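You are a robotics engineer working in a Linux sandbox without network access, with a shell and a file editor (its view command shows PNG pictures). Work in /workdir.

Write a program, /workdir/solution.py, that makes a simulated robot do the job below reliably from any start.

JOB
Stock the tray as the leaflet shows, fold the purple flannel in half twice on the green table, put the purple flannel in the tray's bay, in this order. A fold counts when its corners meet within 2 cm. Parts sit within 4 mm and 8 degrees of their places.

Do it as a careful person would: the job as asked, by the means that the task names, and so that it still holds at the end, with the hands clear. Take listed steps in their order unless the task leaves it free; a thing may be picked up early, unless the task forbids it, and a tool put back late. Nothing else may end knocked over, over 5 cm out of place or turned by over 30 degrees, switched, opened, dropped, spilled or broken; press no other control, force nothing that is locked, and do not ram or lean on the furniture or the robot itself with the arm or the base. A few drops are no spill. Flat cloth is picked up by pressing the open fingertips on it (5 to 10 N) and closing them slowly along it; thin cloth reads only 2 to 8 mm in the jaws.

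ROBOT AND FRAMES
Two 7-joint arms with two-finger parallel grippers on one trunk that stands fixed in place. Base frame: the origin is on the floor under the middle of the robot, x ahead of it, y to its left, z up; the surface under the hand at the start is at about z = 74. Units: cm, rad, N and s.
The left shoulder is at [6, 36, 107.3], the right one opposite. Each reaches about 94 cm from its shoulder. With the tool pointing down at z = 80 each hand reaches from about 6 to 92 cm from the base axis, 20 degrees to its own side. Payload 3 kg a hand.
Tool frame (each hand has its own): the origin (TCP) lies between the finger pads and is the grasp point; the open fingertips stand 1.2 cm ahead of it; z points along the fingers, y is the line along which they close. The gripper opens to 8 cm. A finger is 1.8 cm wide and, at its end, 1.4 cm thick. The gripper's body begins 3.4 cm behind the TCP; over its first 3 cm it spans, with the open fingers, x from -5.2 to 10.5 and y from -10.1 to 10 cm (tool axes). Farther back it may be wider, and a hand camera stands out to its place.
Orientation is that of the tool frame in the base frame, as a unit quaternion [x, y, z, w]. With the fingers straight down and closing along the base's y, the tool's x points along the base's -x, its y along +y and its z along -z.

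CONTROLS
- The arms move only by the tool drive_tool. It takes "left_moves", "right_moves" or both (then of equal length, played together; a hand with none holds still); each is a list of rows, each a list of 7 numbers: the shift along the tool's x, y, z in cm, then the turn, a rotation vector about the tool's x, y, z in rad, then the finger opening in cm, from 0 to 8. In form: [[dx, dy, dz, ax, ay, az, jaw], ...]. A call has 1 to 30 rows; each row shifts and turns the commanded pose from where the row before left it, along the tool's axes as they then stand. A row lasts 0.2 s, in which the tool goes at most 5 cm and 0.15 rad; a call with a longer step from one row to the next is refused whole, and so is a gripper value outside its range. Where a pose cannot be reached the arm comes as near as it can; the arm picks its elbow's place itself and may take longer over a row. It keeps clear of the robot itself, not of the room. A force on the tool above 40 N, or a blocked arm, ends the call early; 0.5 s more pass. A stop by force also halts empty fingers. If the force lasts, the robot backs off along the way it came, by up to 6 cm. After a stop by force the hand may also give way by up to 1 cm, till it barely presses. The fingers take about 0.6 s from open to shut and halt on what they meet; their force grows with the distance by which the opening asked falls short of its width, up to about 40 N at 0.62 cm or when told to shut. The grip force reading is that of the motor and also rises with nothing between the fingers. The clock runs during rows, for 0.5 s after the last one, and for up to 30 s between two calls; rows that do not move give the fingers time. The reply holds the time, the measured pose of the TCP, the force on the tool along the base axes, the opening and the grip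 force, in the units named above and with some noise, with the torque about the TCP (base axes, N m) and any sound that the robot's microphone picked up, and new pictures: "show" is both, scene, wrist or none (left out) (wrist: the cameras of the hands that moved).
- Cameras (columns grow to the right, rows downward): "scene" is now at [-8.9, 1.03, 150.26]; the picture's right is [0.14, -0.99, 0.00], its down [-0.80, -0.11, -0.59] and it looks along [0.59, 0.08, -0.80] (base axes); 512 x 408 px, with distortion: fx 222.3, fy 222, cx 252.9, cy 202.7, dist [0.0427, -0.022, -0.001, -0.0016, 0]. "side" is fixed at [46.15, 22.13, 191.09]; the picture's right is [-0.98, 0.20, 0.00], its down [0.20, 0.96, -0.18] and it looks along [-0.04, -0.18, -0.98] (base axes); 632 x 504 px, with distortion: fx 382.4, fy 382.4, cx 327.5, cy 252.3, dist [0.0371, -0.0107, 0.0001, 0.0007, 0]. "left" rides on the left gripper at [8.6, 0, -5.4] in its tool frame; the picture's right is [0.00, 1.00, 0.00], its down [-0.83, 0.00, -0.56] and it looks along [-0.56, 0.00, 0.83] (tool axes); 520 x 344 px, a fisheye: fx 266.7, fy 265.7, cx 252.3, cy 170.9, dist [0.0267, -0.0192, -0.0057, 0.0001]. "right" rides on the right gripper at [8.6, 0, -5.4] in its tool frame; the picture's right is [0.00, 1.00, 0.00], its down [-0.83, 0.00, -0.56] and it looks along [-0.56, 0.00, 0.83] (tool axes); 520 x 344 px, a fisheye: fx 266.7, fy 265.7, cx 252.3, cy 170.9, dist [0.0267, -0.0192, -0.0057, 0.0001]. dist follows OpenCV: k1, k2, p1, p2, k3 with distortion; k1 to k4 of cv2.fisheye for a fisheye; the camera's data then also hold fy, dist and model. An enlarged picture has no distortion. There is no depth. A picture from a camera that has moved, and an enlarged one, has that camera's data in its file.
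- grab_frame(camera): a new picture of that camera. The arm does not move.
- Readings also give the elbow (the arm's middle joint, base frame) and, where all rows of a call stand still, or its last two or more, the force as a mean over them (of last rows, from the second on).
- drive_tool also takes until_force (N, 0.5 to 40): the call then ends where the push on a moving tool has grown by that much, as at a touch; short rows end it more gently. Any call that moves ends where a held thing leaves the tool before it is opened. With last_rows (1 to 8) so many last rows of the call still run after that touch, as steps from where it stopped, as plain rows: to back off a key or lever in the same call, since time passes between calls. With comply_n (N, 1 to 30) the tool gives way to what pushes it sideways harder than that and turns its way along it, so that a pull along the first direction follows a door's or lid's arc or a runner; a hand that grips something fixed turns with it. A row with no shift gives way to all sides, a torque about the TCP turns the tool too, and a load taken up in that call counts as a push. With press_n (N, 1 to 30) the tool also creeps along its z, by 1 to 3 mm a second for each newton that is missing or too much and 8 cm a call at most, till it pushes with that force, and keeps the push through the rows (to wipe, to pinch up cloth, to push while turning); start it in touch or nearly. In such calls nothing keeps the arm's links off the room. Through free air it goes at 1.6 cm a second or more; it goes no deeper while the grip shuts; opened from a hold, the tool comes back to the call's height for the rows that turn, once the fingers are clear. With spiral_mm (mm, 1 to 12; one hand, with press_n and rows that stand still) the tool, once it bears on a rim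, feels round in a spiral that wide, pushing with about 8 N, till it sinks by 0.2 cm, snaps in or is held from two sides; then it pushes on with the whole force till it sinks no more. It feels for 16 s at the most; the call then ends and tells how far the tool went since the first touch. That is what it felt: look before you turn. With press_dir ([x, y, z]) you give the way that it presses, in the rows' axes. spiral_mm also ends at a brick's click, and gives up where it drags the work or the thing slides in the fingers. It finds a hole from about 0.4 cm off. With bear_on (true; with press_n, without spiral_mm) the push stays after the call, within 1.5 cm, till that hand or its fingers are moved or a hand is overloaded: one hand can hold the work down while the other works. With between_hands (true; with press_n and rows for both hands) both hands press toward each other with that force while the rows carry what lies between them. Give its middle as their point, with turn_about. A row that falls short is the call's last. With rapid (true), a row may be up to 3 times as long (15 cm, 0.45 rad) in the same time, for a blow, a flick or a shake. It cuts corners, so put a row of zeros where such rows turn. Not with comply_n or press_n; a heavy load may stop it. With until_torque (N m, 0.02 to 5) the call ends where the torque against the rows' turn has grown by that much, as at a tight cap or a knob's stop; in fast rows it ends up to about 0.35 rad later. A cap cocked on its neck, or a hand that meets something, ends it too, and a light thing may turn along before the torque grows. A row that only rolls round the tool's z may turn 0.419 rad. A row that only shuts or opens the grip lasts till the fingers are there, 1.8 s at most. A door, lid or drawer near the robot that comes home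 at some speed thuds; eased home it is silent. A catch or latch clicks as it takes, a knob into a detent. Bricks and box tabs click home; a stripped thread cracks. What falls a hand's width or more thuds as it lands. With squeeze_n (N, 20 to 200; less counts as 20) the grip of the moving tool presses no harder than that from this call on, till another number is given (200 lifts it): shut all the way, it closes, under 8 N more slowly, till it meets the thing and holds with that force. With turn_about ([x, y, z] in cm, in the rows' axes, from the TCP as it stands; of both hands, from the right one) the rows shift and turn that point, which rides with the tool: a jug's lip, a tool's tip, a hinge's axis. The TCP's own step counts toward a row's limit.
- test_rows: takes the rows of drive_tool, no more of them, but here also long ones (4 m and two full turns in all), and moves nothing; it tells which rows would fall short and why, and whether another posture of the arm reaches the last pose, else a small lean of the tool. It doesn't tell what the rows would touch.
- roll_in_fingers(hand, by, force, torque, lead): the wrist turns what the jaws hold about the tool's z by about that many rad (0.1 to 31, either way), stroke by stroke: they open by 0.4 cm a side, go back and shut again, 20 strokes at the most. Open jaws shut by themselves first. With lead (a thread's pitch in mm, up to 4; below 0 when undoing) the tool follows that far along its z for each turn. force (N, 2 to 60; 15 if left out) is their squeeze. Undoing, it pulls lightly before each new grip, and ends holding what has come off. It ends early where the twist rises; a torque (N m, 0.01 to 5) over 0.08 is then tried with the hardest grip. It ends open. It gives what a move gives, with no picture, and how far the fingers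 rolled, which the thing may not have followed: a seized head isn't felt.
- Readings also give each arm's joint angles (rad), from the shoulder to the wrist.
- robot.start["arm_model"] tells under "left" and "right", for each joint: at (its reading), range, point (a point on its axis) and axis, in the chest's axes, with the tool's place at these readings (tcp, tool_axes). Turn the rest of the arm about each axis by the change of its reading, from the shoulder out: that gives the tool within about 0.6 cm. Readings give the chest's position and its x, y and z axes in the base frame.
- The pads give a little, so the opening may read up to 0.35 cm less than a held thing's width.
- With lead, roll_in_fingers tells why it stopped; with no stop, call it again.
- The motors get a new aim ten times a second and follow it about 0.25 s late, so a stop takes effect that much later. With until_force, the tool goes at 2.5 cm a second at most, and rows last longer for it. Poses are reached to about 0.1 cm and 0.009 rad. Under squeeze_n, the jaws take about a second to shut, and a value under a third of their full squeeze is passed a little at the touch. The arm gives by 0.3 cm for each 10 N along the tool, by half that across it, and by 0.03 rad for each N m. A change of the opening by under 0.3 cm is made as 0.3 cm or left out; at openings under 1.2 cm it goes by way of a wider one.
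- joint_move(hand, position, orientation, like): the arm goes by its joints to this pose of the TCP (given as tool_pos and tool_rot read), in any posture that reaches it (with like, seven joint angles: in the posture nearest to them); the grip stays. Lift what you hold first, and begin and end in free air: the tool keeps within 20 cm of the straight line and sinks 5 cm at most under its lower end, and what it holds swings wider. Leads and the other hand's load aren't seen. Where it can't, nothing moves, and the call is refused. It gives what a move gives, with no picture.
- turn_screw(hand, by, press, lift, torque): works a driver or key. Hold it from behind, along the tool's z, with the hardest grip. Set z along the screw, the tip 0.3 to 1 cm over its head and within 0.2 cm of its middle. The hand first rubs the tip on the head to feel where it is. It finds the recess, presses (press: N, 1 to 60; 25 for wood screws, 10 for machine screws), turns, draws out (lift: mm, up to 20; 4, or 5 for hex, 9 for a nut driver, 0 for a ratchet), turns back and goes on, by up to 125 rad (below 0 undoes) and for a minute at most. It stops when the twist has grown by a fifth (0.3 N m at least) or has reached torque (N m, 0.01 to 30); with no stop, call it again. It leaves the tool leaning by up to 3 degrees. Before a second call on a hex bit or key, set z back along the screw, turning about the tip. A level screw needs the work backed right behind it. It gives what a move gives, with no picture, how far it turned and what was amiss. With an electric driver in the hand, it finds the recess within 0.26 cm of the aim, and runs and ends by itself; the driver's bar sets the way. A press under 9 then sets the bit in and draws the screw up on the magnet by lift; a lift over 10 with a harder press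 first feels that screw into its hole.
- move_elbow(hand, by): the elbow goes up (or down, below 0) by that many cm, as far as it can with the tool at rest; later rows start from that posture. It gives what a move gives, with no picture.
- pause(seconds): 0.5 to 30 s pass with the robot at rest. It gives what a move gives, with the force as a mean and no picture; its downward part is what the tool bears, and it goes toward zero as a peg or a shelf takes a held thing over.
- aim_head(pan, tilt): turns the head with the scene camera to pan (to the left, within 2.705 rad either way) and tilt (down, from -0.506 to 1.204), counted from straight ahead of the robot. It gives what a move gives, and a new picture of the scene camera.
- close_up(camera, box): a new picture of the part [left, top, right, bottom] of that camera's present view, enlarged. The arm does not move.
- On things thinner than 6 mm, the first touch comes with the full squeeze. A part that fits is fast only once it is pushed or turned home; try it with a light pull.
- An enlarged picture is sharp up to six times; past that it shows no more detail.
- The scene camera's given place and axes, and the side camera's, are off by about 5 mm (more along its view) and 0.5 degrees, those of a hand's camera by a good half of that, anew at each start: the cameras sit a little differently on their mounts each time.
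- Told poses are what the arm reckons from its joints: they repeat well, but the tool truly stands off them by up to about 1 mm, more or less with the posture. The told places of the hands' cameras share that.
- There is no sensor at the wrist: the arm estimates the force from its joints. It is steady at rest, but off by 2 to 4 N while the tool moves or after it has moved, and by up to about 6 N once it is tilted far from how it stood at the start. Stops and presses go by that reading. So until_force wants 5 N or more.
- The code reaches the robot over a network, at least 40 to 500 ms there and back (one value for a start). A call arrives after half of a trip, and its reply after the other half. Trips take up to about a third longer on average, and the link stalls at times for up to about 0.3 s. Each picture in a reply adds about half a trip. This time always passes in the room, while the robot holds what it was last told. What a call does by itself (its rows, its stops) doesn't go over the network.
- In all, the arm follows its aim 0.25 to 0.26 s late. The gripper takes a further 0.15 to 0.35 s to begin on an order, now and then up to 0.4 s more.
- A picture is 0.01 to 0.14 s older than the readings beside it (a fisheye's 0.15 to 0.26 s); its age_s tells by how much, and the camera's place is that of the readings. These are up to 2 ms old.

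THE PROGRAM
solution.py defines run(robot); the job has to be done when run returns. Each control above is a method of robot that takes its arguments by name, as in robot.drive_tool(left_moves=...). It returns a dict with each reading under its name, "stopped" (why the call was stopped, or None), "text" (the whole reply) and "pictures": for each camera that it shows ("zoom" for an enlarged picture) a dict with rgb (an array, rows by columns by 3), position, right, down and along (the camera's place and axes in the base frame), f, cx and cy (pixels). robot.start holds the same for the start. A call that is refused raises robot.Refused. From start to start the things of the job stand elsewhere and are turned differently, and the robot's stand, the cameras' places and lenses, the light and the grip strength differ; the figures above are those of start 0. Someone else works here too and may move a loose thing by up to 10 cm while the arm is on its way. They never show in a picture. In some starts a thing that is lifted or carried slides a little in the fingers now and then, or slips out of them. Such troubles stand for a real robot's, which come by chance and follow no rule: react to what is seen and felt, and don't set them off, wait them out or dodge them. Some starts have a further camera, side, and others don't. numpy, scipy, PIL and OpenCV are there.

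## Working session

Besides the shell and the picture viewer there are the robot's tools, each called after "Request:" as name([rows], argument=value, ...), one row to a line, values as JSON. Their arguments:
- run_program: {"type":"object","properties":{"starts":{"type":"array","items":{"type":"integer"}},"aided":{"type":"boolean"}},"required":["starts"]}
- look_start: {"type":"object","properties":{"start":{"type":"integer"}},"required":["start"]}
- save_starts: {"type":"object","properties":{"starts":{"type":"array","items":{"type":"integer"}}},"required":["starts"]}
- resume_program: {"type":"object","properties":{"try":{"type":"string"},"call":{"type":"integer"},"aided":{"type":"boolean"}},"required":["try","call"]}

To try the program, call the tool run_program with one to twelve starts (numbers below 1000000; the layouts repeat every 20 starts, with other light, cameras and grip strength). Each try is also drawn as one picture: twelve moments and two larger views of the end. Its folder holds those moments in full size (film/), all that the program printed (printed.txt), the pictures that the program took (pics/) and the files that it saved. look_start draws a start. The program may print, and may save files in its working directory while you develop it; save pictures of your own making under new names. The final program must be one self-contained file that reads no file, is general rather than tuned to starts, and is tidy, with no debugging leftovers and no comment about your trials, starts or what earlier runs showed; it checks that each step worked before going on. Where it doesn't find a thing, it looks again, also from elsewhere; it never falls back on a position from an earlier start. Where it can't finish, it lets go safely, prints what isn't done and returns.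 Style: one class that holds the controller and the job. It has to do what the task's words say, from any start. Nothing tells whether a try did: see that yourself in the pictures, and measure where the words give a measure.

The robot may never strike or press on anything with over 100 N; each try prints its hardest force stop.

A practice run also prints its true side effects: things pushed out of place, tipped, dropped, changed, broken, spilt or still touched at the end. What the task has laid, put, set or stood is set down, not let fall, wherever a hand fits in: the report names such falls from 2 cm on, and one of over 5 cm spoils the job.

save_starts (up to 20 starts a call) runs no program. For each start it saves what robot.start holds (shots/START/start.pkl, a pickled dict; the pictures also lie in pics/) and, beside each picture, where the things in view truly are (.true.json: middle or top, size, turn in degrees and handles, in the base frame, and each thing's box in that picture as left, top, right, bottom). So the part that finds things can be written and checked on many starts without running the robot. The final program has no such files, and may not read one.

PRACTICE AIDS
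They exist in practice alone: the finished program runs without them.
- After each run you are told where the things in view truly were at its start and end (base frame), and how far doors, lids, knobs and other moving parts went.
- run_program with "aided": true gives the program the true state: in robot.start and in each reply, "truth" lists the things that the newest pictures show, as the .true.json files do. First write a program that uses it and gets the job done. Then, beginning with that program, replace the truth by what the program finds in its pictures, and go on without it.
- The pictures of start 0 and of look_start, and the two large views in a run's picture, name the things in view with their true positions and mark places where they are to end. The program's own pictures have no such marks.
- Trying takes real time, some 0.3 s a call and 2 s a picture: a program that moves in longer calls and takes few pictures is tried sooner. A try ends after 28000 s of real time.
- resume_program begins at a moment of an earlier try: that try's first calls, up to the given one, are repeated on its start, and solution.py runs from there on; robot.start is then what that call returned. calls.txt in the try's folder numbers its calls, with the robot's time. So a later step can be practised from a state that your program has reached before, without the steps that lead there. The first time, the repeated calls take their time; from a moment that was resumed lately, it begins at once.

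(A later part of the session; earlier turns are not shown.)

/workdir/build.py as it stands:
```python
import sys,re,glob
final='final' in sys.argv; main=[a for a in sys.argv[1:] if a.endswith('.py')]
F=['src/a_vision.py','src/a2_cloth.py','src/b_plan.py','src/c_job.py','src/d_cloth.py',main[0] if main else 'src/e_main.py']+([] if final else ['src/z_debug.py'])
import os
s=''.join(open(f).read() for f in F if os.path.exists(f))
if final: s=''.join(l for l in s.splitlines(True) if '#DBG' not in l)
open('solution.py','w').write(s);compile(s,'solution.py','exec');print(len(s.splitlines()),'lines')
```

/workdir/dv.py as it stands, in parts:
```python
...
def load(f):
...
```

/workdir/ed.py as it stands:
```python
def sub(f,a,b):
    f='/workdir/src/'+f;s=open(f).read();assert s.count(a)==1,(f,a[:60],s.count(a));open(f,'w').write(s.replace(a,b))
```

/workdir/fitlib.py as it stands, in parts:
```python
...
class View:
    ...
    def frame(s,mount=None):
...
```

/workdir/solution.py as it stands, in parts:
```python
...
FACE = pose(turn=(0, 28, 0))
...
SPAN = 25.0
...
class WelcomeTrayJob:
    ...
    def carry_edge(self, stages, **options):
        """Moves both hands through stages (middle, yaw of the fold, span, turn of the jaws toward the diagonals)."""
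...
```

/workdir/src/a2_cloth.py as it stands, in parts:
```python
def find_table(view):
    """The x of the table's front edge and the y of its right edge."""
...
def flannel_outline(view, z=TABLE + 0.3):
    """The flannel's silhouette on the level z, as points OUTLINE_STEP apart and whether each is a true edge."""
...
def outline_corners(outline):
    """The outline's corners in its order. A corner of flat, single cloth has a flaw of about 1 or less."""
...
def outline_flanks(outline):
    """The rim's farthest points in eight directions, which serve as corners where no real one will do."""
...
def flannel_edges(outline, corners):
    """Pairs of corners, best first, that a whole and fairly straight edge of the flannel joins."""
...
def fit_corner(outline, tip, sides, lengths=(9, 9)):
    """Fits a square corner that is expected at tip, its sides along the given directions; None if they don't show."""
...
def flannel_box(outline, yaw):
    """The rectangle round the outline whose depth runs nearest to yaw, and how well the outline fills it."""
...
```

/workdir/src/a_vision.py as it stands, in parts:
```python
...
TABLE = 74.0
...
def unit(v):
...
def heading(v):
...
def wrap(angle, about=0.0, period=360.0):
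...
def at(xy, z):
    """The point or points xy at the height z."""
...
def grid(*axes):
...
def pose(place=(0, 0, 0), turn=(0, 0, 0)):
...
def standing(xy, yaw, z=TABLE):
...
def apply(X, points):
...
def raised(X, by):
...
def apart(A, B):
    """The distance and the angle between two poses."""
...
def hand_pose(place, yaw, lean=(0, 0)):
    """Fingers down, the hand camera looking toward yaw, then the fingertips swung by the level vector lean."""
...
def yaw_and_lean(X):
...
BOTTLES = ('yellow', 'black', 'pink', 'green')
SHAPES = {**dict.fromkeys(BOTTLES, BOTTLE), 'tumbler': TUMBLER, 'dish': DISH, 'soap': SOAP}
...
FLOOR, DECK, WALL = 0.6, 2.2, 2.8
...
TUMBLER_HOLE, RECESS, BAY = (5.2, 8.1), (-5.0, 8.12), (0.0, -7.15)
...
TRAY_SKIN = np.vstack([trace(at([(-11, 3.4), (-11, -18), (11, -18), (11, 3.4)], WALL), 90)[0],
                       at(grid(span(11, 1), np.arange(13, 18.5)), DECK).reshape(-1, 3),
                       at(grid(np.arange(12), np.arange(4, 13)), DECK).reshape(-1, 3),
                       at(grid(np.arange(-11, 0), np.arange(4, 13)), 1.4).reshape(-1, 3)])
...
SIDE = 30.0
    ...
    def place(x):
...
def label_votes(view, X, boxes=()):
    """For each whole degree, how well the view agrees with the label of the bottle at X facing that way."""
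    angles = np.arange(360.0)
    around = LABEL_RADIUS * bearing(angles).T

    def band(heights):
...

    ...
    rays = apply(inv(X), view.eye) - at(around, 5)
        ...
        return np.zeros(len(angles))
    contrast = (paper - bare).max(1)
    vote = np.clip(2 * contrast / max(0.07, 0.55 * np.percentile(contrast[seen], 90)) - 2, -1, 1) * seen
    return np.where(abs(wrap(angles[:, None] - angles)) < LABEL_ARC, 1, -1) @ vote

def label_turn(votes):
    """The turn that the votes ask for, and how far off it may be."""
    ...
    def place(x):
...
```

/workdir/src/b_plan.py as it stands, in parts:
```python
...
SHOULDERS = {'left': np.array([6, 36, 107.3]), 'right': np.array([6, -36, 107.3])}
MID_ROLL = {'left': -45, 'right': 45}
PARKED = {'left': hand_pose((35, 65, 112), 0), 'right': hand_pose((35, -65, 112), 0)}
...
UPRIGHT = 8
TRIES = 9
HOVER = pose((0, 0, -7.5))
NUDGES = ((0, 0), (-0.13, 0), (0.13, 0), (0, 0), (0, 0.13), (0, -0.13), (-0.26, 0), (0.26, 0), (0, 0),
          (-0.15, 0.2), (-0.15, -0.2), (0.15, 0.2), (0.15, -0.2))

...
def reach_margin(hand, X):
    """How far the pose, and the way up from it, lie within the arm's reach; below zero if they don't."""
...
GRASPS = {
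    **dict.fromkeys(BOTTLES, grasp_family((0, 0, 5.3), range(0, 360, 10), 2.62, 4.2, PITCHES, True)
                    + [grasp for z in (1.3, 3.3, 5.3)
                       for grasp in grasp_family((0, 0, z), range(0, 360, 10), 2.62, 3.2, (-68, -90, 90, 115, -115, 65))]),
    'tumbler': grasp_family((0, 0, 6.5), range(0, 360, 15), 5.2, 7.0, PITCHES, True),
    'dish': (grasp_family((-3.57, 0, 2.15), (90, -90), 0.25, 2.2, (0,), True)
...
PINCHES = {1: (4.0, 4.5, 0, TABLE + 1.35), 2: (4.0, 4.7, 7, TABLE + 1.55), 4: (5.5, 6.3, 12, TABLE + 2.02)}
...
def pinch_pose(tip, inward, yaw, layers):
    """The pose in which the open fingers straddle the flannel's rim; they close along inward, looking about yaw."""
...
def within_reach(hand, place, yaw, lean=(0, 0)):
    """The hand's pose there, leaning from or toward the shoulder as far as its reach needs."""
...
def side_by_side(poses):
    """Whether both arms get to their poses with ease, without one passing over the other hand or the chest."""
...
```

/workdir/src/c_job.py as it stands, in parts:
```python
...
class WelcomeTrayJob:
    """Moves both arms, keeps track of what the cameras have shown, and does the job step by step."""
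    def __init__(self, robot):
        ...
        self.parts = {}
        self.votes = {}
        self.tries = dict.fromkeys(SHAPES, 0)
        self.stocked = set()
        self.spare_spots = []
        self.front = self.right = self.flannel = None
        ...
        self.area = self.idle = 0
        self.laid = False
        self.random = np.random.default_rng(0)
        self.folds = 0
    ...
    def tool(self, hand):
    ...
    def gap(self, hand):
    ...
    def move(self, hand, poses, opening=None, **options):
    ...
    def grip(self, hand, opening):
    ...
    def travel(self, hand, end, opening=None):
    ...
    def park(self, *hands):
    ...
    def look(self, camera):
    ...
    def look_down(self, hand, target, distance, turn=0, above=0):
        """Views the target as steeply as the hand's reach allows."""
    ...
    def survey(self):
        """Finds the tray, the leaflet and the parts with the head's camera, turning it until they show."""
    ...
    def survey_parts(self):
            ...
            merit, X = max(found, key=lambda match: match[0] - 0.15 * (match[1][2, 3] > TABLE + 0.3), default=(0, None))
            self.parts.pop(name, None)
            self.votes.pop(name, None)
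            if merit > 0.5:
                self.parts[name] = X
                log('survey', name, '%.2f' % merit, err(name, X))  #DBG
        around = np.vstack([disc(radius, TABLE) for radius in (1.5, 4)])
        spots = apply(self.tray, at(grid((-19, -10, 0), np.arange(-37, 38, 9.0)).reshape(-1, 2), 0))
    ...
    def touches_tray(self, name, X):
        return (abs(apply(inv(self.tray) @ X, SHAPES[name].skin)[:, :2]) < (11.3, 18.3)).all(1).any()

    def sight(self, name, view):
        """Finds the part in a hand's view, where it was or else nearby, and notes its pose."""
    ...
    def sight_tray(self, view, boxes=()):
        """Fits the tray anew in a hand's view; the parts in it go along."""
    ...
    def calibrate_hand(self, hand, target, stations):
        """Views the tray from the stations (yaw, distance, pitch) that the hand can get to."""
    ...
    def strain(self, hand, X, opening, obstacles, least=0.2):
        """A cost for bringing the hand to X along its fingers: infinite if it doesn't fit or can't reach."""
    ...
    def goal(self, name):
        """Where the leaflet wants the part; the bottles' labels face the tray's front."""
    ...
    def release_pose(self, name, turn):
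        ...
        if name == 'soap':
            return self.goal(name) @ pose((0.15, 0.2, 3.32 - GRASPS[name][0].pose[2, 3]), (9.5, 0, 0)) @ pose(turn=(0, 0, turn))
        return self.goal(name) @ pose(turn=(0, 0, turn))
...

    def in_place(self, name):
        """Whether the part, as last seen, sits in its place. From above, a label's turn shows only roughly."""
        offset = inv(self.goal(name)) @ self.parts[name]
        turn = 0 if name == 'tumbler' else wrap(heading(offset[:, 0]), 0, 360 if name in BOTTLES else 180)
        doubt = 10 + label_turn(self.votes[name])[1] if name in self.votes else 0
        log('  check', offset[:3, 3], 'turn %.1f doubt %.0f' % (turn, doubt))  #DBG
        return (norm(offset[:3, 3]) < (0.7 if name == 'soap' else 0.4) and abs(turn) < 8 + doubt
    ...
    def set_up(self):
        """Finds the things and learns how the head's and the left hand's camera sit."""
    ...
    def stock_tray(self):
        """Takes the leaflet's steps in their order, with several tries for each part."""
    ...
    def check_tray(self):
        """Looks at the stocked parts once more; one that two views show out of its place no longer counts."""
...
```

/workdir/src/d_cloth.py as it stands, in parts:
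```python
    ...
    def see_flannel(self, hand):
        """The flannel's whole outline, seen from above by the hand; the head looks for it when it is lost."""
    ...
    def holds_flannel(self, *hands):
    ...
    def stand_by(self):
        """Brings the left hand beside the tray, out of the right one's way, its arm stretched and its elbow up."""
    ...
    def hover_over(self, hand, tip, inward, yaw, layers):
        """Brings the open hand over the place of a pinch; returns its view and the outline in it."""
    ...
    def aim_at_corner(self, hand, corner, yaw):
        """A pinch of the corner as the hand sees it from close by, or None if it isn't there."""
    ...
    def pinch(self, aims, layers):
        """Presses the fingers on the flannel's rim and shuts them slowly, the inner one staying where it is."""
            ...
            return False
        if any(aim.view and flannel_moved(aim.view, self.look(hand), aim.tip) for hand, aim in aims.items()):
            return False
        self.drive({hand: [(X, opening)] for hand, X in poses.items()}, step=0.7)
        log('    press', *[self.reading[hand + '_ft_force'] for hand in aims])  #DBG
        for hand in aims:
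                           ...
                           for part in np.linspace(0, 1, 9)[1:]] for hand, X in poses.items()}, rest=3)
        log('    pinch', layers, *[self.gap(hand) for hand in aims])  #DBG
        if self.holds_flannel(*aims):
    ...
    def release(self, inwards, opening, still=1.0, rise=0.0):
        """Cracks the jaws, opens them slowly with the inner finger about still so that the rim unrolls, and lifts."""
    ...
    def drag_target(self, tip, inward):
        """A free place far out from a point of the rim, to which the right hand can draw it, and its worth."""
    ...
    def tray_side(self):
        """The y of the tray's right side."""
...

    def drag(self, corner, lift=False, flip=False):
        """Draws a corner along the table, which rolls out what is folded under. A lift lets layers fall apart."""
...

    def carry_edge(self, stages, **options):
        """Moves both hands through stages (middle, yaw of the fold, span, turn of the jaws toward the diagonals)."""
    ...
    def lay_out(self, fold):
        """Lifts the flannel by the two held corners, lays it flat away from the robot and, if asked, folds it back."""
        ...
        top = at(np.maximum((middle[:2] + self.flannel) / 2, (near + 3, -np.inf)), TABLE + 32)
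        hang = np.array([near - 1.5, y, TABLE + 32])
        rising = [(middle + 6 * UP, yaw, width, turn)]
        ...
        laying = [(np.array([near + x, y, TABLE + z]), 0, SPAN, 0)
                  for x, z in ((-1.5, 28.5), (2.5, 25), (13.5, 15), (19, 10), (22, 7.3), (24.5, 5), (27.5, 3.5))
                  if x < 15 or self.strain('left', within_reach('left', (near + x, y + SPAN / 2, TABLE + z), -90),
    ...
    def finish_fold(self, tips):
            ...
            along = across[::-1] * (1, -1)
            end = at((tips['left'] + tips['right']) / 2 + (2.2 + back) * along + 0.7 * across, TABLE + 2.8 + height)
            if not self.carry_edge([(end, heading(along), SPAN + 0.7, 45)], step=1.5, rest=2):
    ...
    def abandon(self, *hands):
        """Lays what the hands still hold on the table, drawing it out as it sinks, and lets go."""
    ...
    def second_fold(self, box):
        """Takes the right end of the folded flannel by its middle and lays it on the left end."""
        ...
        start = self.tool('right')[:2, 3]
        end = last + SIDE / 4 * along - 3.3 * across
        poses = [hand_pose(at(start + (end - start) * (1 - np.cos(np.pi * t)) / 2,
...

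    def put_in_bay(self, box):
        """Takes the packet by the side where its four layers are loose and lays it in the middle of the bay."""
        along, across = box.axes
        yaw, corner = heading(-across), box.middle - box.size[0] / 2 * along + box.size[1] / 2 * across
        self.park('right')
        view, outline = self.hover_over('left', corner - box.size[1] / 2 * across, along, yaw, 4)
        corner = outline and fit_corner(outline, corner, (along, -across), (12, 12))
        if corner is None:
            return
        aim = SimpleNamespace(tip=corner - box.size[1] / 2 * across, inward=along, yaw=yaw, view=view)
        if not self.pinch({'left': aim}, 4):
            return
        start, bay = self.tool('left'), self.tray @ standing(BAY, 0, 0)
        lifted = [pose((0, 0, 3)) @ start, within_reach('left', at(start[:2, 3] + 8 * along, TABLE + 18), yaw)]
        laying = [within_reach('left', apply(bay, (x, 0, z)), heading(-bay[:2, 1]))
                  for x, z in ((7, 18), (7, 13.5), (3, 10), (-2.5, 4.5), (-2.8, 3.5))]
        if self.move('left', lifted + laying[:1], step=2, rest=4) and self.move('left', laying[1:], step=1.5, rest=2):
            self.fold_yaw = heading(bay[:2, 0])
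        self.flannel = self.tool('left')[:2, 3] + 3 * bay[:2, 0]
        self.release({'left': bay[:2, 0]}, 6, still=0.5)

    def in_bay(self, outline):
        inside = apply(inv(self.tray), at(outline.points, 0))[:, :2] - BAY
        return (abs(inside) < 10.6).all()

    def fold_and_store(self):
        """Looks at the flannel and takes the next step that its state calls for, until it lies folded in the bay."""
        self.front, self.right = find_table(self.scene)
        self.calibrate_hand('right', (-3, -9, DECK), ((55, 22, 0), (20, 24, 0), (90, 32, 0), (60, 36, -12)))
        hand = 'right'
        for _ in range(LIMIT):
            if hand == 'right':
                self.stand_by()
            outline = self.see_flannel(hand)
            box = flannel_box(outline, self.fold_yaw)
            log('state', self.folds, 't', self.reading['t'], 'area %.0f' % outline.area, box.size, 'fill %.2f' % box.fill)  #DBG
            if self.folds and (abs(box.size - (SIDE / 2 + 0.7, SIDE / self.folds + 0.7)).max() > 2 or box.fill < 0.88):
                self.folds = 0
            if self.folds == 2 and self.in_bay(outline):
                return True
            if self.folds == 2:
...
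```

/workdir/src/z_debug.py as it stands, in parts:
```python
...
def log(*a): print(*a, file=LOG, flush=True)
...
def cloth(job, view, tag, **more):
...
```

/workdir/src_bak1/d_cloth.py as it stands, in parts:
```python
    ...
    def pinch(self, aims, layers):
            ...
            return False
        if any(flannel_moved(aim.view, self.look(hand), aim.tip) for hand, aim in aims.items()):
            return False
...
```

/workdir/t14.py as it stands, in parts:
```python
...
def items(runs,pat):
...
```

```bash
cd /workdir; cp -r src src_bak3; cat > p9.py <<'E'
from ed import sub
sub('a_vision.py',"""    contrast = (paper - bare).max(1)
    vote = np.clip(2 * contrast / max(0.07, 0.55 * np.percentile(contrast[seen], 90)) - 2, -1, 1) * seen
""","""    contrast = (paper - bare).max(1) + 0.6 * np.ptp(np.log(paper / bare), axis=1)
    vote = np.clip(2 * contrast / max(0.1, 0.5 * np.percentile(contrast[seen], 90)) - 2, -1, 1) * seen
""")
sub('c_job.py',"""        return (abs(apply(inv(self.tray) @ X, SHAPES[name].skin)[:, :2]) < (11.3, 18.3)).all(1).any()
""","""        \"\"\"Whether the part is at a wall of the tray or on its deck.\"\"\"
        return norm(apply(inv(self.tray) @ X, SHAPES[name].skin)[:, None, :2] - TRAY_SKIN[:, :2], axis=-1).min() < 1
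""")
sub('c_job.py',"pose((0.15, 0.2, 3.32 - GRASPS[name][0].pose[2, 3]), (9.5, 0, 0)) @ pose(turn=(0, 0, turn))","pose((0.12, 0.1, 0.42), (SOAP_LEAN, 0, 0)) @ pose(turn=(0, 0, turn))")
sub('b_plan.py',"TRIES = 9\n","TRIES = 9\nROUNDS = 40\nSOAP_LEAN = 9.5\n")
sub('c_job.py','''    def in_place(self, name):
        """Whether the part, as last seen, sits in its place. From above, a label's turn shows only roughly."""
        offset = inv(self.goal(name)) @ self.parts[name]
        turn = 0 if name == 'tumbler' else wrap(heading(offset[:, 0]), 0, 360 if name in BOTTLES else 180)
        doubt = 10 + label_turn(self.votes[name])[1] if name in self.votes else 0
''','''    def slide(self, X, shift):
        """Presses the left hand's shut fingertips on what lies just under X and slides it by the level shift."""
        if self.travel('left', X @ HOVER, 0) and self.move('left', [X], step=1.5, until_force=8):
            self.move('left', [self.tool('left')], rest=10, press_n=6)
            log('  slide', shift, 'down %.2f' % (X[2, 3] - self.tool('left')[2, 3]), self.reading['left_ft_force'])  #DBG
            self.move('left', [pose(at(shift, 0)) @ self.tool('left')], step=0.1 + norm(shift) / 10, rest=2, press_n=6)
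        self.move('left', [self.tool('left') @ HOVER], step=2.5, rest=2)

    def centre_soap(self):
        """Slides the soap, which has some play in the dish, to the dish's middle."""
        for _ in range(3):
            shift = self.goal('soap')[:3, 3] - self.parts['soap'][:3, 3]
            if not 0.2 < norm(shift) < 1:
                return
            self.slide(pose(-shift) @ self.goal('soap') @ pose((0, 0.9, 4.2), (SOAP_LEAN, 0, 0))
                       @ hand_pose((0, 0, 0), 0), shift[:2])
            view = self.look_down('left', self.parts['soap'][:3, 3], 22)
            self.sight_tray(view)
            self.sight('soap', view)

    def in_place(self, name, label=True):
        """Whether the part, as last seen, sits in its place. From above, a label's turn shows only roughly."""
        offset = inv(self.goal(name)) @ self.parts[name]
        turn, doubt = wrap(heading(offset[:, 0]), 0, 180) * (not SHAPES[name].round), 0
        if label and name in self.votes:
            turn, doubt = heading(offset[:, 0]), label_turn(self.votes[name])[1]
''')
sub('c_job.py',"""            self.parts.pop(name, None)
            return False
        return self.in_place(name)
""","""            self.parts.pop(name, None)
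            return False
        if name == 'soap':
            self.centre_soap()
        return self.in_place(name)
""")
sub('c_job.py',"""                self.votes = {}
                doubted = {name for name in doubted if not (self.sight(name, view) and self.in_place(name))}
        self.stocked -= doubted
""","""                doubted = {name for name in doubted if not (self.sight(name, view) and self.in_place(name, False))}
        self.votes = {}
        self.stocked -= doubted
""")
# cloth
s=open('src/d_cloth.py').read()
a=s.index('    def drag(self, corner');b=s.index('    def carry_edge')
s=s[:a]+'''    def drag_path(self, corner, target):
        """The way of a dragged corner, which starts outward, and the turn of the flannel that trails behind it."""
        bend = np.clip(corner.tip - 9 * corner.inward, (self.front + 9, self.right + 6), (np.inf, self.tray_side() - 9))
        start, tail = corner.tip + 3 * corner.inward, corner.tip + 22 * corner.inward
        path = [(1 - t) ** 2 * start + 2 * t * (1 - t) * bend + t ** 2 * target for t in np.linspace(0, 1, 13)]
        for point in path:
            tail = point + 19 * unit(tail - point)
        return path, wrap(heading(tail - target) - heading(corner.inward))

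    def drag(self, corner, target, lift=False):
        """Draws a corner along the table, which rolls out what is folded under. A lift lets layers fall apart."""
        path, shoulder = self.drag_path(corner, target)[0], SHOULDERS['right'][:2]
        turn = wrap(heading(path[-2] - target) - heading(corner.inward))
        swing = turn - heading(target - shoulder) + heading(corner.tip - shoulder)
        yaw = heading(corner.tip - shoulder) + MID_ROLL['right'] - np.clip(swing, -90, 90) / 2
        aim = self.aim_at_corner('right', corner, yaw)
        self.dragged = corner
        if aim is None or not self.pinch({'right': aim}, 1):
            return
        start, turn = self.tool('right'), turn - swing + np.clip(swing, -90, 90)
        poses = [within_reach('right', at(point, TABLE + (3 if i < 12 else 2.4)),
                              yaw_and_lean(start)[0] + turn * min(i / 8, 1))
                 for i, point in enumerate([start[:2, 3]] + path[1:])]
        if lift or corner.tip[1] > self.tray_side():
            poses[:9] = map(raised, poses[:1] * 2 + poses[2:9], (8, 36, 33, 28, 23, 18, 13, 8, 4))
        log('  drag', corner.tip, 'flaw %.1f' % corner.flaw, 'to', target, 'turn %.0f' % turn, 'LIFT' * bool(lift))  #DBG
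        self.move('right', poses, step=2.5)
        inward = self.tool('right')[:2, 1] * np.sign(start[:2, 1] @ aim.inward)
        self.dragged = SimpleNamespace(tip=self.tool('right')[:2, 3] - 3.5 * inward, inward=inward)
        self.flannel = self.tool('right')[:2, 3] + 15 * unit(path[-2] - target)
        self.release({'right': inward}, 4.5)

    def can_drag(self, corner):
        return self.strain('right', pinch_pose(corner.tip, corner.inward, 45, 1), 4.5, self.obstacles(), 0.5) < np.inf

    def edge_pinches(self, edge, obstacles):
        """For each hand its end of the edge and its yaw there, or None if the two hands don't get at the ends."""
        ends = dict(zip(('right', 'left'), sorted(edge, key=lambda corner: corner.tip[1])))
        across = heading(ends['right'].tip - ends['left'].tip)
        yaws = {'left': across, 'right': across + 180}
        poses = {hand: pinch_pose(end.tip, end.inward, yaws[hand], 1) for hand, end in ends.items()}
        if side_by_side(poses) and all(end.tip[0] > self.front + 1.5 and self.strain(
                hand, poses[hand], 4.5, obstacles, 0.6) < np.inf for hand, end in ends.items()):
            return {hand: (ends[hand], yaws[hand]) for hand in ends}
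        return None

    def take_edge(self, pinches):
        """Pinches both ends of an edge; tells whether both hands hold."""
        aims = {}
        for hand, (corner, yaw) in pinches.items():
            aims[hand] = self.aim_at_corner(hand, corner, yaw)
            if aims[hand] is None:
                return False
        return self.pinch(aims, 1)

    def bringing_drag(self, outline, edges):
        """The corner and the target of the drag after which both hands most surely get at one of the edges."""
        obstacles, best = self.obstacles(), (1.0, None)
        targets = grid(self.front + np.arange(9, 26, 4), self.tray_side() - np.arange(9, 18, 4)).reshape(-1, 2)
        for rank, edge in enumerate(edges):
            for corner, target in itertools.product(filter(self.can_drag, edge), targets):
                turn, merit = self.drag_path(corner, target)[1], 0.5 * (corner is edge[0]) - 0.2 * rank
                for error in (-12, 0, 12):
                    X = standing(target, turn + error, 0) @ standing(-corner.tip - 2.6 * corner.inward, 0, 0)
                    moved = [SimpleNamespace(tip=X[:2, :2] @ end.tip + X[:2, 3], inward=X[:2, :2] @ end.inward)
                             for end in edge]
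                    x, y, _ = apply(X, at(outline.points, 0)).T
                    merit += (x.min() > self.front - 3 and y.max() < self.tray_side() - 2
                              and self.edge_pinches(moved, obstacles) is not None)
                merit -= abs(turn) / 150 + 3 * max(unit(target - corner.tip) @ corner.inward - 0.3, 0)
                best = max(best, (merit, (corner, target)), key=lambda option: option[0])
        log('  bring merit %.1f' % best[0])  #DBG
        return best[1]

    def spread_step(self, outline):
        """Folds the flannel if it lies flat, lays it out by an edge if it lies mostly open, and else drags it."""
        corners = outline_corners(outline)
        edges = flannel_edges(outline, corners) if outline.area > 0.7 * SIDE ** 2 else []
        flat = len(edges) == 4 and outline.area > 0.935 * SIDE ** 2
        self.idle = self.idle + 1 if outline.area < self.area + 45 else 0
        smooth, self.laid, self.area = flat or self.laid, False, outline.area
        for edge in sorted(edges, key=lambda edge: smooth and edge[0].inward[0] + edge[1].inward[0] < 0):
            pinches = self.edge_pinches(edge, self.obstacles())
            if pinches and (self.idle % 4 < 3 or self.brought):
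                self.brought = False
                return self.take_edge(pinches) and self.lay_out(smooth)

        def promise(corner):
            again = norm(corner.tip - self.dragged.tip) < 4
            same_way = abs(corner.inward @ self.dragged.inward) * (self.idle > 0 and not flat)
            sides = sum(end is corner for edge in edges for end in edge)
            return (self.drag_target(corner.tip, corner.inward)[1] / 25 - corner.flaw - 3 * again - 4 * same_way
                    + 2.2 * sides + self.random.random() * (1 + self.idle / 2))

        self.stand_by()
        bringing = None if self.brought or self.idle % 4 == 3 else self.bringing_drag(outline, edges)
        self.brought = bringing is not None
        if self.brought:
            return self.drag(*bringing)
        for corner in sorted(corners + outline_flanks(outline), key=promise, reverse=True):
            if self.can_drag(corner):
                return self.drag(corner, self.drag_target(corner.tip, corner.inward)[0],
                                 lift=self.idle % 3 == 2 and outline.area < 0.7 * SIDE ** 2)

'''+s[b:]
a=s.index('    def put_in_bay');
s=s[:a]+'''    def put_in_bay(self, box):
        """Takes the packet by its open side, near its four corners, and lays it in the middle of the bay."""
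        along, across = box.axes
        yaw, corner = heading(-across), box.middle - box.size[0] / 2 * along + box.size[1] / 2 * across
        self.park('right')
        self.sight_tray(self.look_down('left', self.tray[:3, 3], 32))
        view, outline = self.hover_over('left', corner - 5 * across, along, yaw, 4)
        corner = outline and fit_corner(outline, corner, (along, -across), (12, 12))
        if corner is None or not self.pinch({'left': SimpleNamespace(tip=corner - 5 * across, inward=along, view=view,
                                                                     yaw=yaw)}, 4):
            return
        if self.gap('left') < 1 and not self.thin_pinch:
            self.thin_pinch = True
            return self.release({'left': along}, 6.5, still=0.7, rise=1.2)
        start, packet = self.tool('left'), standing(corner, heading(along))
        bay = self.tray @ standing(np.add(BAY, (-8.4, 8.3)), 0, FLOOR)
        held, yaw = apply(inv(packet), start[:3, 3])[:2], yaw_and_lean(inv(packet) @ start)[0]

        def over(frame, part, z, lean):
            """The hand's pose that part of the way from the pinch to the packet's far corner."""
            return within_reach('left', apply(frame, at(held + part * ((15.5, -12) - held), z)),
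                                heading(frame[:, 0]) + yaw, lean * frame[:2, 1])

        lifting = [raised(start, 2), over(packet, 0.35, 7.8, 0), over(packet, 0.8, 19, 0), over(bay, 0.9, 19, 0)]
        laying = [over(bay, *stage) for stage in ((0.9, 14.5, 0), (0.6, 10.3, 0), (0.25, 6, 6), (0, 3.6, 8))]
        if self.move('left', lifting, step=2, rest=4) and self.holds_flannel('left'):
            self.move('left', laying, step=1.5, rest=2)
            self.fold_yaw, self.flannel = heading(bay[:, 0]), apply(self.tray, at(BAY, 0))[:2]
            return self.release({'left': bay[:2, 0]}, 6.5, still=0.7, rise=1.8)
        self.abandon('left')
        self.folds = 2

    def beyond_bay(self, outline):
        """How far the outline stands out over the bay's floor along the tray's two axes, with its sign."""
        inside = apply(inv(self.tray), at(outline.points, 0))[:, :2] - BAY
        return np.maximum(inside.max(0) - 9.8, 0) + np.minimum(inside.min(0) + 9.8, 0)

    def fold_and_store(self):
        """Looks at the flannel and takes the next step that its state calls for, until it lies folded in the bay."""
        self.survey()
        self.front, self.right = find_table(self.scene)
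        self.calibrate_hand('right', (-3, -9, DECK), ((55, 22, 0), (20, 24, 0), (90, 32, 0), (60, 36, -12)))
        for _ in range(ROUNDS):
            hand = 'left' if self.folds == 2 and apart(self.tool('right'), PARKED['right'])[0] < 2 else 'right'
            if hand == 'right':
                self.stand_by()
            outline = self.see_flannel(hand)
            box, beyond = flannel_box(outline, self.fold_yaw), self.beyond_bay(outline)
            log('state', self.folds, 't', self.reading['t'], 'area %.0f' % outline.area, box.size, 'fill %.2f' % box.fill, beyond)  #DBG
            if self.folds and (abs(box.size - (SIDE / 2 + 0.7, SIDE / self.folds + 0.7)).max() > 2 or box.fill < 0.88):
                self.folds = 0
            if self.folds == 0:
                self.spread_step(outline)
            elif self.folds == 1:
                self.second_fold(box)
            elif norm(beyond) > 5:
                self.put_in_bay(box)
            elif norm(beyond) > 0:
                self.slide(hand_pose(at(box.middle, TABLE + 5.5), -90, (0, 10)),
                           -self.tray[:2, :2] @ (beyond + np.sign(beyond)))
            else:
                return True
        return False
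'''
open('src/d_cloth.py','w').write(s)
sub('d_cloth.py',"(2.2 + back) * along + 0.7 * across","(2.2 + back) * along + 0.95 * across")
sub('d_cloth.py',"end = last + SIDE / 4 * along - 3.3 * across","end = last + (SIDE / 4 - 0.15) * along - 3.75 * across")
sub('d_cloth.py',"any(aim.view and flannel_moved","any(flannel_moved")
sub('d_cloth.py',"log('    pinch', layers, *[self.gap(hand) for hand in aims])","log('    pinch', layers, *[self.gap(hand) for hand in aims], *[self.reading[hand + '_ft_force'][2] for hand in aims], *['z%.2f' % (self.tool(hand)[2, 3] - TABLE) for hand in aims])")
sub('d_cloth.py',"log('    press', *[self.reading[hand + '_ft_force'] for hand in aims])","log('    press', *[self.reading[hand + '_ft_force'][2] for hand in aims], *['z%.2f' % (self.tool(hand)[2, 3] - TABLE) for hand in aims])")
sub('c_job.py',"        self.laid = False\n","        self.laid = self.brought = self.thin_pinch = False\n")
open('src/e_main.py','w').write('''
    # ------------------------------------------------------------ the whole job

    def finish_tray(self):
        """Checks the tray, stocks again what is out of its place, and tells whether all parts are in theirs."""
        self.check_tray()
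        self.stock_tray()
        return self.stocked == set(SHAPES)

    def clear_hands(self):
        """Lowers whatever a hand still holds until it bears, lets go of it, and parks both arms."""
        for hand in SHOULDERS:
            if self.jaw[hand] == 0 and self.gap(hand) > 0.12:
                X = self.tool(hand)
                self.move(hand, [raised(X, TABLE + 2 - X[2, 3])], step=1, until_force=6)
                self.grip(hand, min(self.gap(hand) + 2, 8))
                self.move(hand, [raised(self.tool(hand), 10)], step=2.5)
        self.park()

    def do(self):
        stored = False
        try:
            self.set_up()
            self.stock_tray()
            self.finish_tray()
            self.park(); self.look('scene'); final(self)  #DBG
            stored = self.fold_and_store()
            self.park('right')
            self.finish_tray()
        except (LookupError, self.robot.Refused) as trouble:
            import traceback; log(traceback.format_exc()[-900:])  #DBG
            print('Stopped:', trouble)
        self.clear_hands()
        cloth(self, self.look('scene'), 'end'); final(self); log('END', stored, len(self.stocked), 't', self.reading['t'])  #DBG
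        missing = [f'the {name} bottle' if name in BOTTLES else f'the {name}' for name in SHAPES
                   if name not in self.stocked] + ['the folded flannel'] * (not stored)
        print('Not in its place: ' + ', '.join(missing) if missing else 'The tray is stocked and holds the folded flannel.')


def run(robot):
    WelcomeTrayJob(robot).do()
''')
E
python3 p9.py; python3 build.py; cat m_cloth.py | head -30
```

```text
1935 lines

    def do(self):
        self.survey()
        self.calibrate_hand('left', (0, 11, DECK), ((-55, 22, 0), (0, 30, -15), (55, 22, 0)))
        self.park()
        self.scene = self.look('scene')
        self.calibrate('scene', [self.look_closer('scene', self.scene, apply(self.tray, TRAY_SKIN * 1.3))], False)
        self.survey_parts()
        def stock(name):
            for _ in range(2):
                log(name, 't', self.reading['t'])
                if self.stock_part(name):
                    self.stocked.add(name); break
                if name in self.parts and apart(self.parts[name], self.goal(name))[0] < 2: break
        for name in self.order + ['dish']: stock(name)
        rng = np.random.default_rng(int(self.scene.rgb.sum()))
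        rest = GRASPS['soap'][2:]; let_go = self.let_go
        for i, g in enumerate(rng.permutation([2.2, 2.5, 2.7, 2.9])):
            GRASPS['soap'] = grasp_family((0, 0, g), (0, 180), 3.52, 5.2, (0,), True) + rest
            small = rng.random() < 0.5
            def slow(width):
                self.grip('left', width + 0.3); let_go(width)
            self.let_go = slow if small else let_go
            log('soap t', self.reading['t'])
            self.stock_part('soap'); self.let_go = let_go
            t, d = TRUTH['guest soap'], TRUTH['soap dish']
            off = np.array(t['centre']) - d['centre']
            log('EXP', g, small, off, wrap(t['yaw'] - d['yaw'], 0, 180), t['tilt'])
            if i == 3 or norm(off[:2]) > 1.5 or t['tilt'] > 5: break
            X = hand_pose(at(t['centre'][:2], 77.95), wrap(t['yaw'], 90, 180))
```

```bash
cd /workdir; cat > mk.py <<'E'
# python3 mk.py runs/X main.py : dev build with the state of that run embedded
import sys,pickle,glob,subprocess,numpy as np
D=[pickle.load(open(f,'rb')) for f in sorted(glob.glob(sys.argv[1]+'/d*.pkl'))]
subprocess.run(['python3','build.py',sys.argv[2]])
M={}
for d in D:
    if d['picture'].get('model')=='fisheye':
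        h=min(d['tool'],key=lambda h:np.linalg.norm(d['tool'][h][:3,3]-d['picture']['position']));M[h]=d['mount'].tolist()
d=[d for d in D if d['name']=='cloth'][0] if any(d['name']=='cloth' for d in D) else D[-1]
S=dict(tray=d['tray'].tolist(),mounts=M,face=d['boxes'][-1][0].tolist(),parts={k:v.tolist() for k,v in d['parts'].items()})
open('solution.py','a').write('''
STATE = %r
def restore(job):
    job.tray = np.array(STATE['tray']); job.leaflet = np.array(STATE['face']) @ inv(FACE)
    for k, v in STATE['mounts'].items(): job.mounts[k][:] = v
    job.parts = {k: np.array(v) for k, v in STATE['parts'].items()}; job.stocked = set(job.parts)
    job.order = sorted(BOTTLES, key=lambda n: job.parts[n][0, 3])
    job.front, job.right = job.tray[0, 3] - 26, job.tray[1, 3] - 101
    for h in SHOULDERS: job.jaw[h] = 0.0 if job.gap(h) < 1.5 else job.gap(h)
'''%S)
E
cat > m_lay.py <<'E'

    def truth(self, tag):
        self.look('scene'); C = np.array(TRUTH['purple flannel']['own_corners']) - (0, 0, TABLE)
        log(tag, *C[np.argsort(C[:, 2])[:2]].round(1), 'c', TRUTH['purple flannel']['centre'])

    def do(self):
        restore(self)
        near, y = max(self.front + 5, 37), self.tray_side() - 5 - SIDE / 2; log('near', near)
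        P = lambda *L: [(np.array([near + x, y, TABLE + z]), 0, SPAN, 0) for x, z in L]
        self.truth('hang')
        for name, path in (('old', ((-1.5, 28.5), (0.5, 26.7), (2.5, 25), (13.5, 15), (24.5, 5))),
                           ('new', ((-5, 28.5), (-3, 27), (1.5, 26), (4, 24), (13.5, 15), (24.5, 5)))):
            for k, p in enumerate(path):
                self.carry_edge(P(p), step=1.8, rest=1); self.truth('%s %s' % (name, p))
                if k == 0: self.look('side') if 'side' in self.robot.start['pictures'] else None
            self.carry_edge(P((13.5, 16), (4, 26), (0, 32), (-5, 32)), step=2, rest=8); self.truth('hang')


def run(robot):
    WelcomeTrayJob(robot).do()
E
python3 mk.py runs/026_start70 m_lay.py
```

```text
1914 lines
```

Request:
resume_program(try="026_start70", call=226, aided=true)

```text
start 70: the program ran to its end; ended at 531 s after 27 calls; force stops 0; side effects: hk face cloth is still touched; picture: runs/027_start70/film.png
truly, at the start (base frame, cm): little green bottle middle [49.0, 60.7, 78.0], turned 80.0 degrees; little pink bottle middle [46.5, 55.5, 78.0], turned 176.0 degrees; little black bottle middle [42.5, 32.6, 78.0], turned -27.0 degrees; little yellow bottle middle [45.8, 42.8, 78.0], turned 30.0 degrees; blue tumbler middle [41.7, 23.0, 78.0], turned 93.0 degrees; soap dish middle [40.0, 11.6, 75.0], turned -92.0 degrees; guest soap middle [52.8, -13.4, 75.2], turned 47.0 degrees; purple flannel middle [62.4, -35.1, 75.8], its own corners [[58.3, -30.5, 74.3], [53.1, -46.2, 74.4], [62.0, -42.3, 75.1], [74.0, -28.7, 74.3]], 39% lying open; green table top [73.4, 0.0, 74.0], turned -90.0 degrees; tray's bay top [60.4, 19.8, 74.6], turned -90.0 degrees; welcome tray middle [60.4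, 27.0, 75.4], turned -90.0 degrees; leaflet middle [91.5, 41.0, 87.3], turned -74.0 degrees
truly, at the end (base frame, cm): little green bottle middle [68.6, 42.3, 78.6], turned -90.0 degrees; little pink bottle middle [63.2, 42.1, 78.6], turned -92.0 degrees; little black bottle middle [57.8, 42.1, 78.6], turned -91.0 degrees; little yellow bottle middle [52.4, 42.2, 78.6], turned -91.0 degrees; blue tumbler middle [65.6, 35.2, 78.6], turned 63.0 degrees; soap dish middle [55.5, 35.1, 75.6], turned 91.0 degrees; guest soap middle [55.6, 35.1, 76.3], turned 90.0 degrees; purple flannel middle [34.6, -12.1, 92.0], its own corners [[34.5, 2.1, 106.5], [34.4, -23.6, 106.4], [33.5, -27.7, 78.6], [31.3, 1.3, 77.3]], 12% lying open; green table top [73.4, 0.0, 74.0], turned -90.0 degrees; tray's bay top [60.4, 19.8, 74.6], turned -90.0 degrees
```

```bash
cd /workdir; cat runs/027_start70/log.txt
```

```text
near 39.48974041978235
hang [36.2  0.9  2.7] [ 39.4 -27.8   4.3] c [38.1, -12.3, 91.6]
old (-1.5, 28.5) [36.9  1.6  0.3] [ 38.8 -27.8   1. ] c [37.9, -12.3, 88.5]
old (0.5, 26.7) [37.8  1.8  0.3] [ 38.1 -27.8   0.3] c [38.8, -12.3, 86.8]
old (2.5, 25) [37.8  1.8  0.3] [ 38.1 -27.8   0.3] c [40.0, -12.3, 85.5]
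old (13.5, 15) [38.7  1.7  0.3] [ 38.2 -27.8   0.3] c [46.2, -12.4, 78.7]
old (24.5, 5) [43.3  2.2  0.3] [ 40.6 -27.4   0.3] c [52.6, -12.0, 75.0]
hang [31.5  0.8  3.1] [ 35.6 -28.1   4.8] c [34.6, -12.5, 91.9]
new (-5, 28.5) [32.1  1.5 -0.2] [ 35.8 -27.8   1.4] c [34.3, -12.3, 88.5]
new (-3, 27) [32.2  1.5 -0.7] [ 34.6 -27.9   0.3] c [35.2, -12.3, 87.2]
new (1.5, 26) [35.   1.   0.3] [ 37.7 -28.    0.6] c [40.6, -12.3, 86.2]
new (4, 24) [35.2  1.   0.5] [ 37.9 -27.9   0.5] c [42.5, -12.3, 84.5]
new (13.5, 15) [35.7  1.1  0.5] [ 38.1 -28.    0.6] c [48.3, -12.3, 78.4]
new (24.5, 5) [37.2  2.   0.5] [ 38.4 -27.6   0.6] c [52.3, -12.2, 74.9]
hang [31.5  1.4  3.2] [ 33.1 -27.7   4.6] c [34.5, -12.1, 92.0]
```

```bash
cd /workdir; python3 - <<'E'
from dv import *
for x in (30,31.5,33,35.5):
  for y in (-26,-16,-6):
    o=[]
    for h,s in(('left',1),('right',-1)):
        X=within_reach(h,(x,y+s*12.5,104),-s*90);o.append('%s lean %s m%.1f'%(h,yaw_and_lean(X)[1].round(),reach_margin(h,X)))
    print(x,y,*o)
E
```

```text
30 -26 left lean [ 0. -0.] m20.9 right lean [-4.  0.] m2.6
30 -16 left lean [ 0. -0.] m19.3 right lean [0. 0.] m1.9
30 -6 left lean [ 0. -0.] m12.0 right lean [0. 0.] m5.2
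31.5 -26 left lean [ 0. -0.] m20.3 right lean [0. 0.] m2.2
31.5 -16 left lean [ 0. -0.] m20.0 right lean [0. 0.] m2.9
31.5 -6 left lean [ 0. -0.] m12.8 right lean [0. 0.] m6.1
33 -26 left lean [ 0. -0.] m19.6 right lean [0. 0.] m3.3
33 -16 left lean [ 0. -0.] m20.7 right lean [0. 0.] m3.9
33 -6 left lean [ 0. -0.] m13.7 right lean [0. 0.] m7.1
35.5 -26 left lean [ 0. -0.] m18.5 right lean [0. 0.] m5.1
35.5 -16 left lean [ 0. -0.] m22.1 right lean [0. 0.] m5.8
35.5 -6 left lean [ 0. -0.] m15.2 right lean [0. 0.] m8.9
```

```bash
cd /workdir; python3 - <<'E'
from ed import sub
sub('d_cloth.py',"hang = np.array([near - 1.5, y, TABLE + 32])","hang = np.array([near - 6.5, y, TABLE + 32])")
sub('d_cloth.py',"((-1.5, 28.5), (2.5, 25), (13.5, 15), (19, 10), (22, 7.3), (24.5, 5), (27.5, 3.5))","""((-6.5, 29.7), (-0.5, 27), (3.5, 24.5), (13.5, 15),
                               (19, 10), (22, 7.3), (24.5, 5), (27.5, 3.5))""")
E
grep -E '^state [12]' runs/026_start65/log.txt; awk '$2>440 && $2<640 && /grab/' runs/026_start65/calls.txt | cut -c1-12 | tr '\n' ';'
cat > m_top.py <<'E'

    def do(self):
        restore(self); self.flannel = np.array([45., -15]); self.folds = 1
        for up, roll in ((0.9, 0), (0.9, 6), (0.6, 0), (0.6, 5), (1.2, 6), (0.3, 0), (0, 0)):
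            outline = self.see_flannel('right'); C0 = np.array(TRUTH['purple flannel']['own_corners'])
            corner = min(outline_corners(outline), key=lambda c: c.tip[0] + c.tip[1])
            PINCHES[1] = (4.0, 4.5, roll, TABLE + 1.35 + up)
            aim = self.aim_at_corner('right', corner, 60)
            if aim is None: continue
            o = np.argsort(norm(C0[:, :2] - corner.tip, axis=1))[:2]; o = o[np.argsort(C0[o, 2])]
            if self.pinch({'right': aim}, 1):
                X = self.tool('right'); self.move('right', [raised(X, 7)], step=2, rest=2); self.look('right')
                C = np.array(TRUTH['purple flannel']['own_corners']); g = self.gap('right')
                log('TOP', up, roll, 'before', *(C0[o] - at(corner.tip, TABLE)).round(1), 'lifted z', C[o, 2] - TABLE, g)
                self.move('right', [raised(X, 1.2)], step=2); self.release({'right': aim.inward}, 4.5)
            else: log('TOP', up, roll, 'missed')


def run(robot):
    WelcomeTrayJob(robot).do()
E
python3 mk.py runs/026_start65 m_top.py
```

```text
state 1 t 497.4 area 461 [15.27 30.9 ] fill 0.98
state 2 t 520.8 area 236 [15.19 16.14] fill 0.96
243 443.2 s ;245 447.6 s ;247 452.6 s ;249 454.4 s ;250 454.7 s ;256 474.8 s ;257 475.1 s ;259 477.0 s ;260 477.2 s ;266 497.5 s ;268 500.5 s ;270 502.2 s ;274 511.8 s ;279 520.8 s ;282 531.0 s ;284 534.0 s ;286 535.8 s ;290 544.1 s ;292 548.3 s ;295 557.8 s ;297 561.8 s ;299 564.8 s ;301 566.6 s ;305 574.9 s ;307 579.1 s ;310 584.4 s ;312 587.2 s ;314 590.2 s ;316 592.0 s ;320 600.4 s ;322 604.5 s ;325 609.9 s ;327 612.6 s ;329 615.6 s ;331 617.4 s ;335 626.0 s ;337 630.2 s ;340 635.1 s ;342 637.9 s ;1915 lines
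```

Request:
resume_program(try="026_start65", call=266, aided=true)

```text
start 65: the program ran to its end; ended at 556 s after 28 calls; force stops 0; side effects: none; picture: runs/028_start65/film.png
truly, at the start (base frame, cm): little green bottle middle [40.3, 41.5, 78.0], turned 28.0 degrees; little pink bottle middle [32.2, 32.5, 78.0], turned -89.0 degrees; little black bottle middle [35.1, 41.7, 78.0], turned -120.0 degrees; little yellow bottle middle [30.7, 25.0, 78.0], turned 122.0 degrees; blue tumbler middle [36.3, 16.6, 78.0], turned -85.0 degrees; soap dish middle [38.8, 29.1, 75.0], turned -165.0 degrees; guest soap middle [36.8, 3.5, 75.2], turned 164.0 degrees; purple flannel middle [47.6, -34.4, 75.7], its own corners [[44.0, -30.0, 74.3], [37.0, -44.0, 74.4], [46.4, -41.7, 75.0], [59.8, -29.4, 74.3]], 39% lying open; green table top [68.4, -5.0, 74.0], turned -90.0 degrees; tray's bay top [55.4, 14.9, 74.6], turned -90.0 degrees; welcome tray middle [55.4, 22.0, 75.4], turned -90.0 degrees; leaflet middle [87.7, 11.8, 87.3], turned -106.0 degrees
truly, at the end (base frame, cm): little green bottle middle [63.5, 37.1, 78.6], turned -87.0 degrees; little pink bottle middle [58.1, 37.2, 78.6], turned -92.0 degrees; little black bottle middle [52.8, 37.1, 78.6], turned -90.0 degrees; little yellow bottle middle [47.3, 37.2, 78.6], turned -88.0 degrees; blue tumbler middle [60.5, 30.2, 78.6], turned -56.0 degrees; soap dish middle [50.4, 30.1, 75.6], turned -89.0 degrees; guest soap middle [50.5, 30.2, 76.3], turned -87.0 degrees; purple flannel middle [44.3, -16.4, 74.7], its own corners [[37.3, -30.6, 74.7], [38.0, -31.4, 74.3], [37.3, -1.9, 74.3], [37.6, -1.7, 74.8]], 51% lying open; green table top [68.4, -5.0, 74.0], turned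 -90.0 degrees; tray's bay top [55.4, 14.8, 74.6], turned -90.0 degrees; welcome tray middle [55.4, 22.0, 75.4], turned -90.0 degrees
```

```bash
cd /workdir; grep -E 'TOP|press|pinch|eased|Error|STOP' runs/028_start65/log.txt
```

```text
(no output)
```

```bash
cd /workdir; cut -c1-150 runs/028_start65/log.txt | head -8; python3 cv.py 'hover' 4 26 runs/028_start65
```

```text
  see open 0.51 own [[37.3, -30.6, 74.7], [38.0, -31.4, 74.3], [37.3, -1.9, 74.3], [37.6, -1.7, 74.8]] GAP 1.06
  hover open 0.51 own [[37.3, -30.6, 74.7], [38.0, -31.4, 74.3], [37.3, -1.9, 74.3], [37.6, -1.7, 74.8]]
    joints right [-0.866, -0.271, 1.206, 2.908, 0.672, 0.417, -2.649]
  see open 0.51 own [[37.3, -30.6, 74.7], [38.0, -31.4, 74.3], [37.3, -1.9, 74.3], [37.6, -1.7, 74.8]] GAP 1.06
  hover open 0.51 own [[37.3, -30.6, 74.7], [38.0, -31.4, 74.3], [37.3, -1.9, 74.3], [37.6, -1.7, 74.8]]
    joints right [-0.752, -0.216, 1.101, 2.934, 0.871, 0.312, -2.838]
  see open 0.51 own [[37.3, -30.6, 74.7], [38.0, -31.4, 74.3], [37.3, -1.9, 74.3], [37.6, -1.7, 74.8]] GAP 1.06
  hover open 0.51 own [[37.3, -30.6, 74.7], [38.0, -31.4, 74.3], [37.3, -1.9, 74.3], [37.6, -1.7, 74.8]]
```

View /workdir/v/a.png

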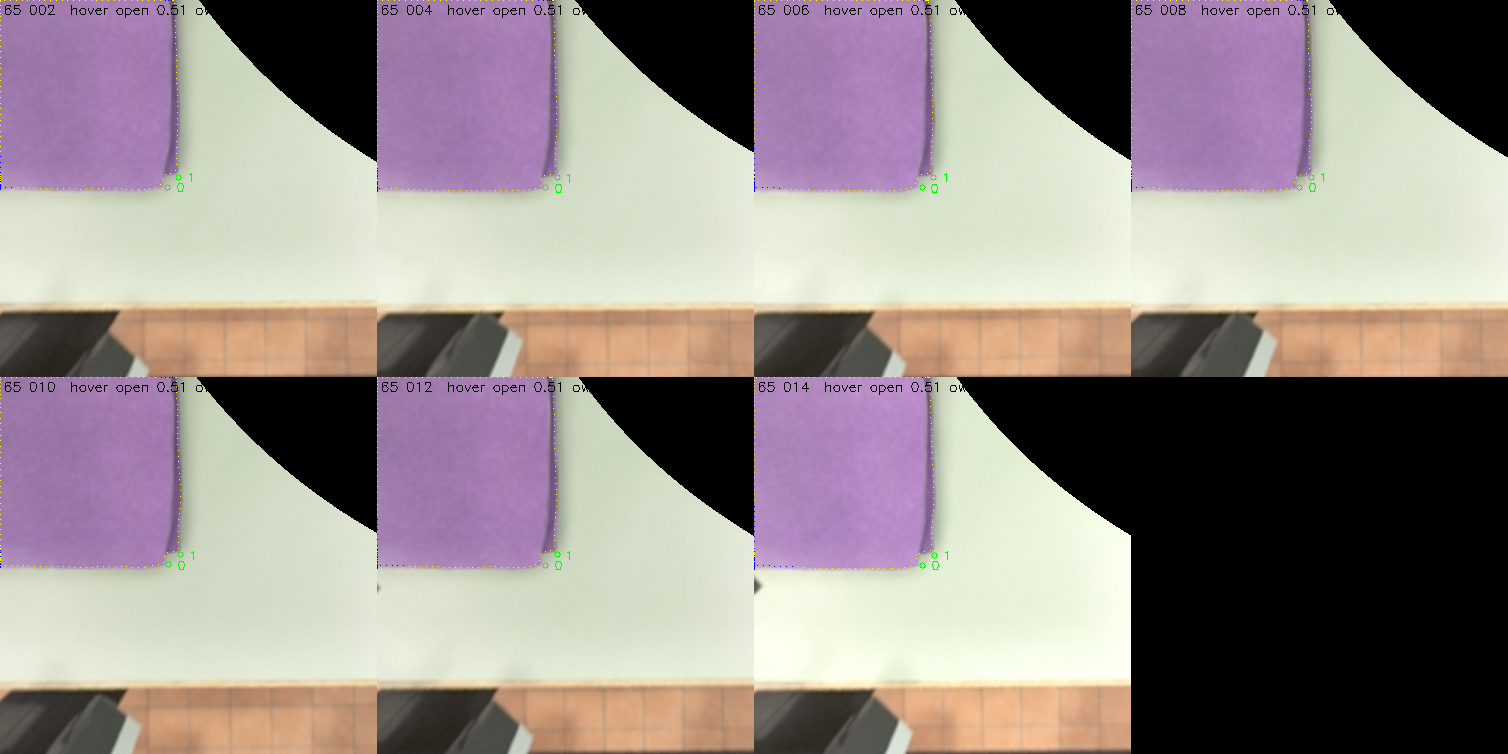

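```bash
cd /workdir; python3 - <<'E'
from dv import *
np.set_printoptions(precision=2,suppress=True,linewidth=200)
for f in ('d001','d002'):
    d=load('runs/028_start65/%s.pkl'%f);o=flannel_outline(d['view']);print(d.get('centre'),[(c.tip.round(1),round(c.flaw,1)) for c in outline_corners(o)])
    i=norm(o.points-(37.5,-31),axis=1).argmin();print(o.seen[i-25:i+25].astype(int))
print(d['tool']['right'].round(2))
E
```

```text
None [(array([ 37.2, -32. ]), np.float64(1.9)), (array([ 52.2, -32.6]), np.float64(1.3)), (array([51.8, -1.1]), np.float64(1.2)), (array([37. , -1.3]), np.float64(1.5))]
[1 1 1 1 1 1 1 1 1 1 1 1 1 1 1 1 1 1 1 1 1 1 1 1 1 1 1 1 1 1 1 1 1 1 1 1 1 1 1 1 1 1 1 1 1 1 1 1 1 1]
[ 37.25 -32.03] [(array([51.9,  5.5]), np.float64(6.3))]
[]
[[  0.7   -0.71  -0.    38.53]
 [ -0.71  -0.7    0.   -30.73]
 [ -0.    -0.    -1.    85.25]
 [  0.     0.     0.     1.  ]]
```

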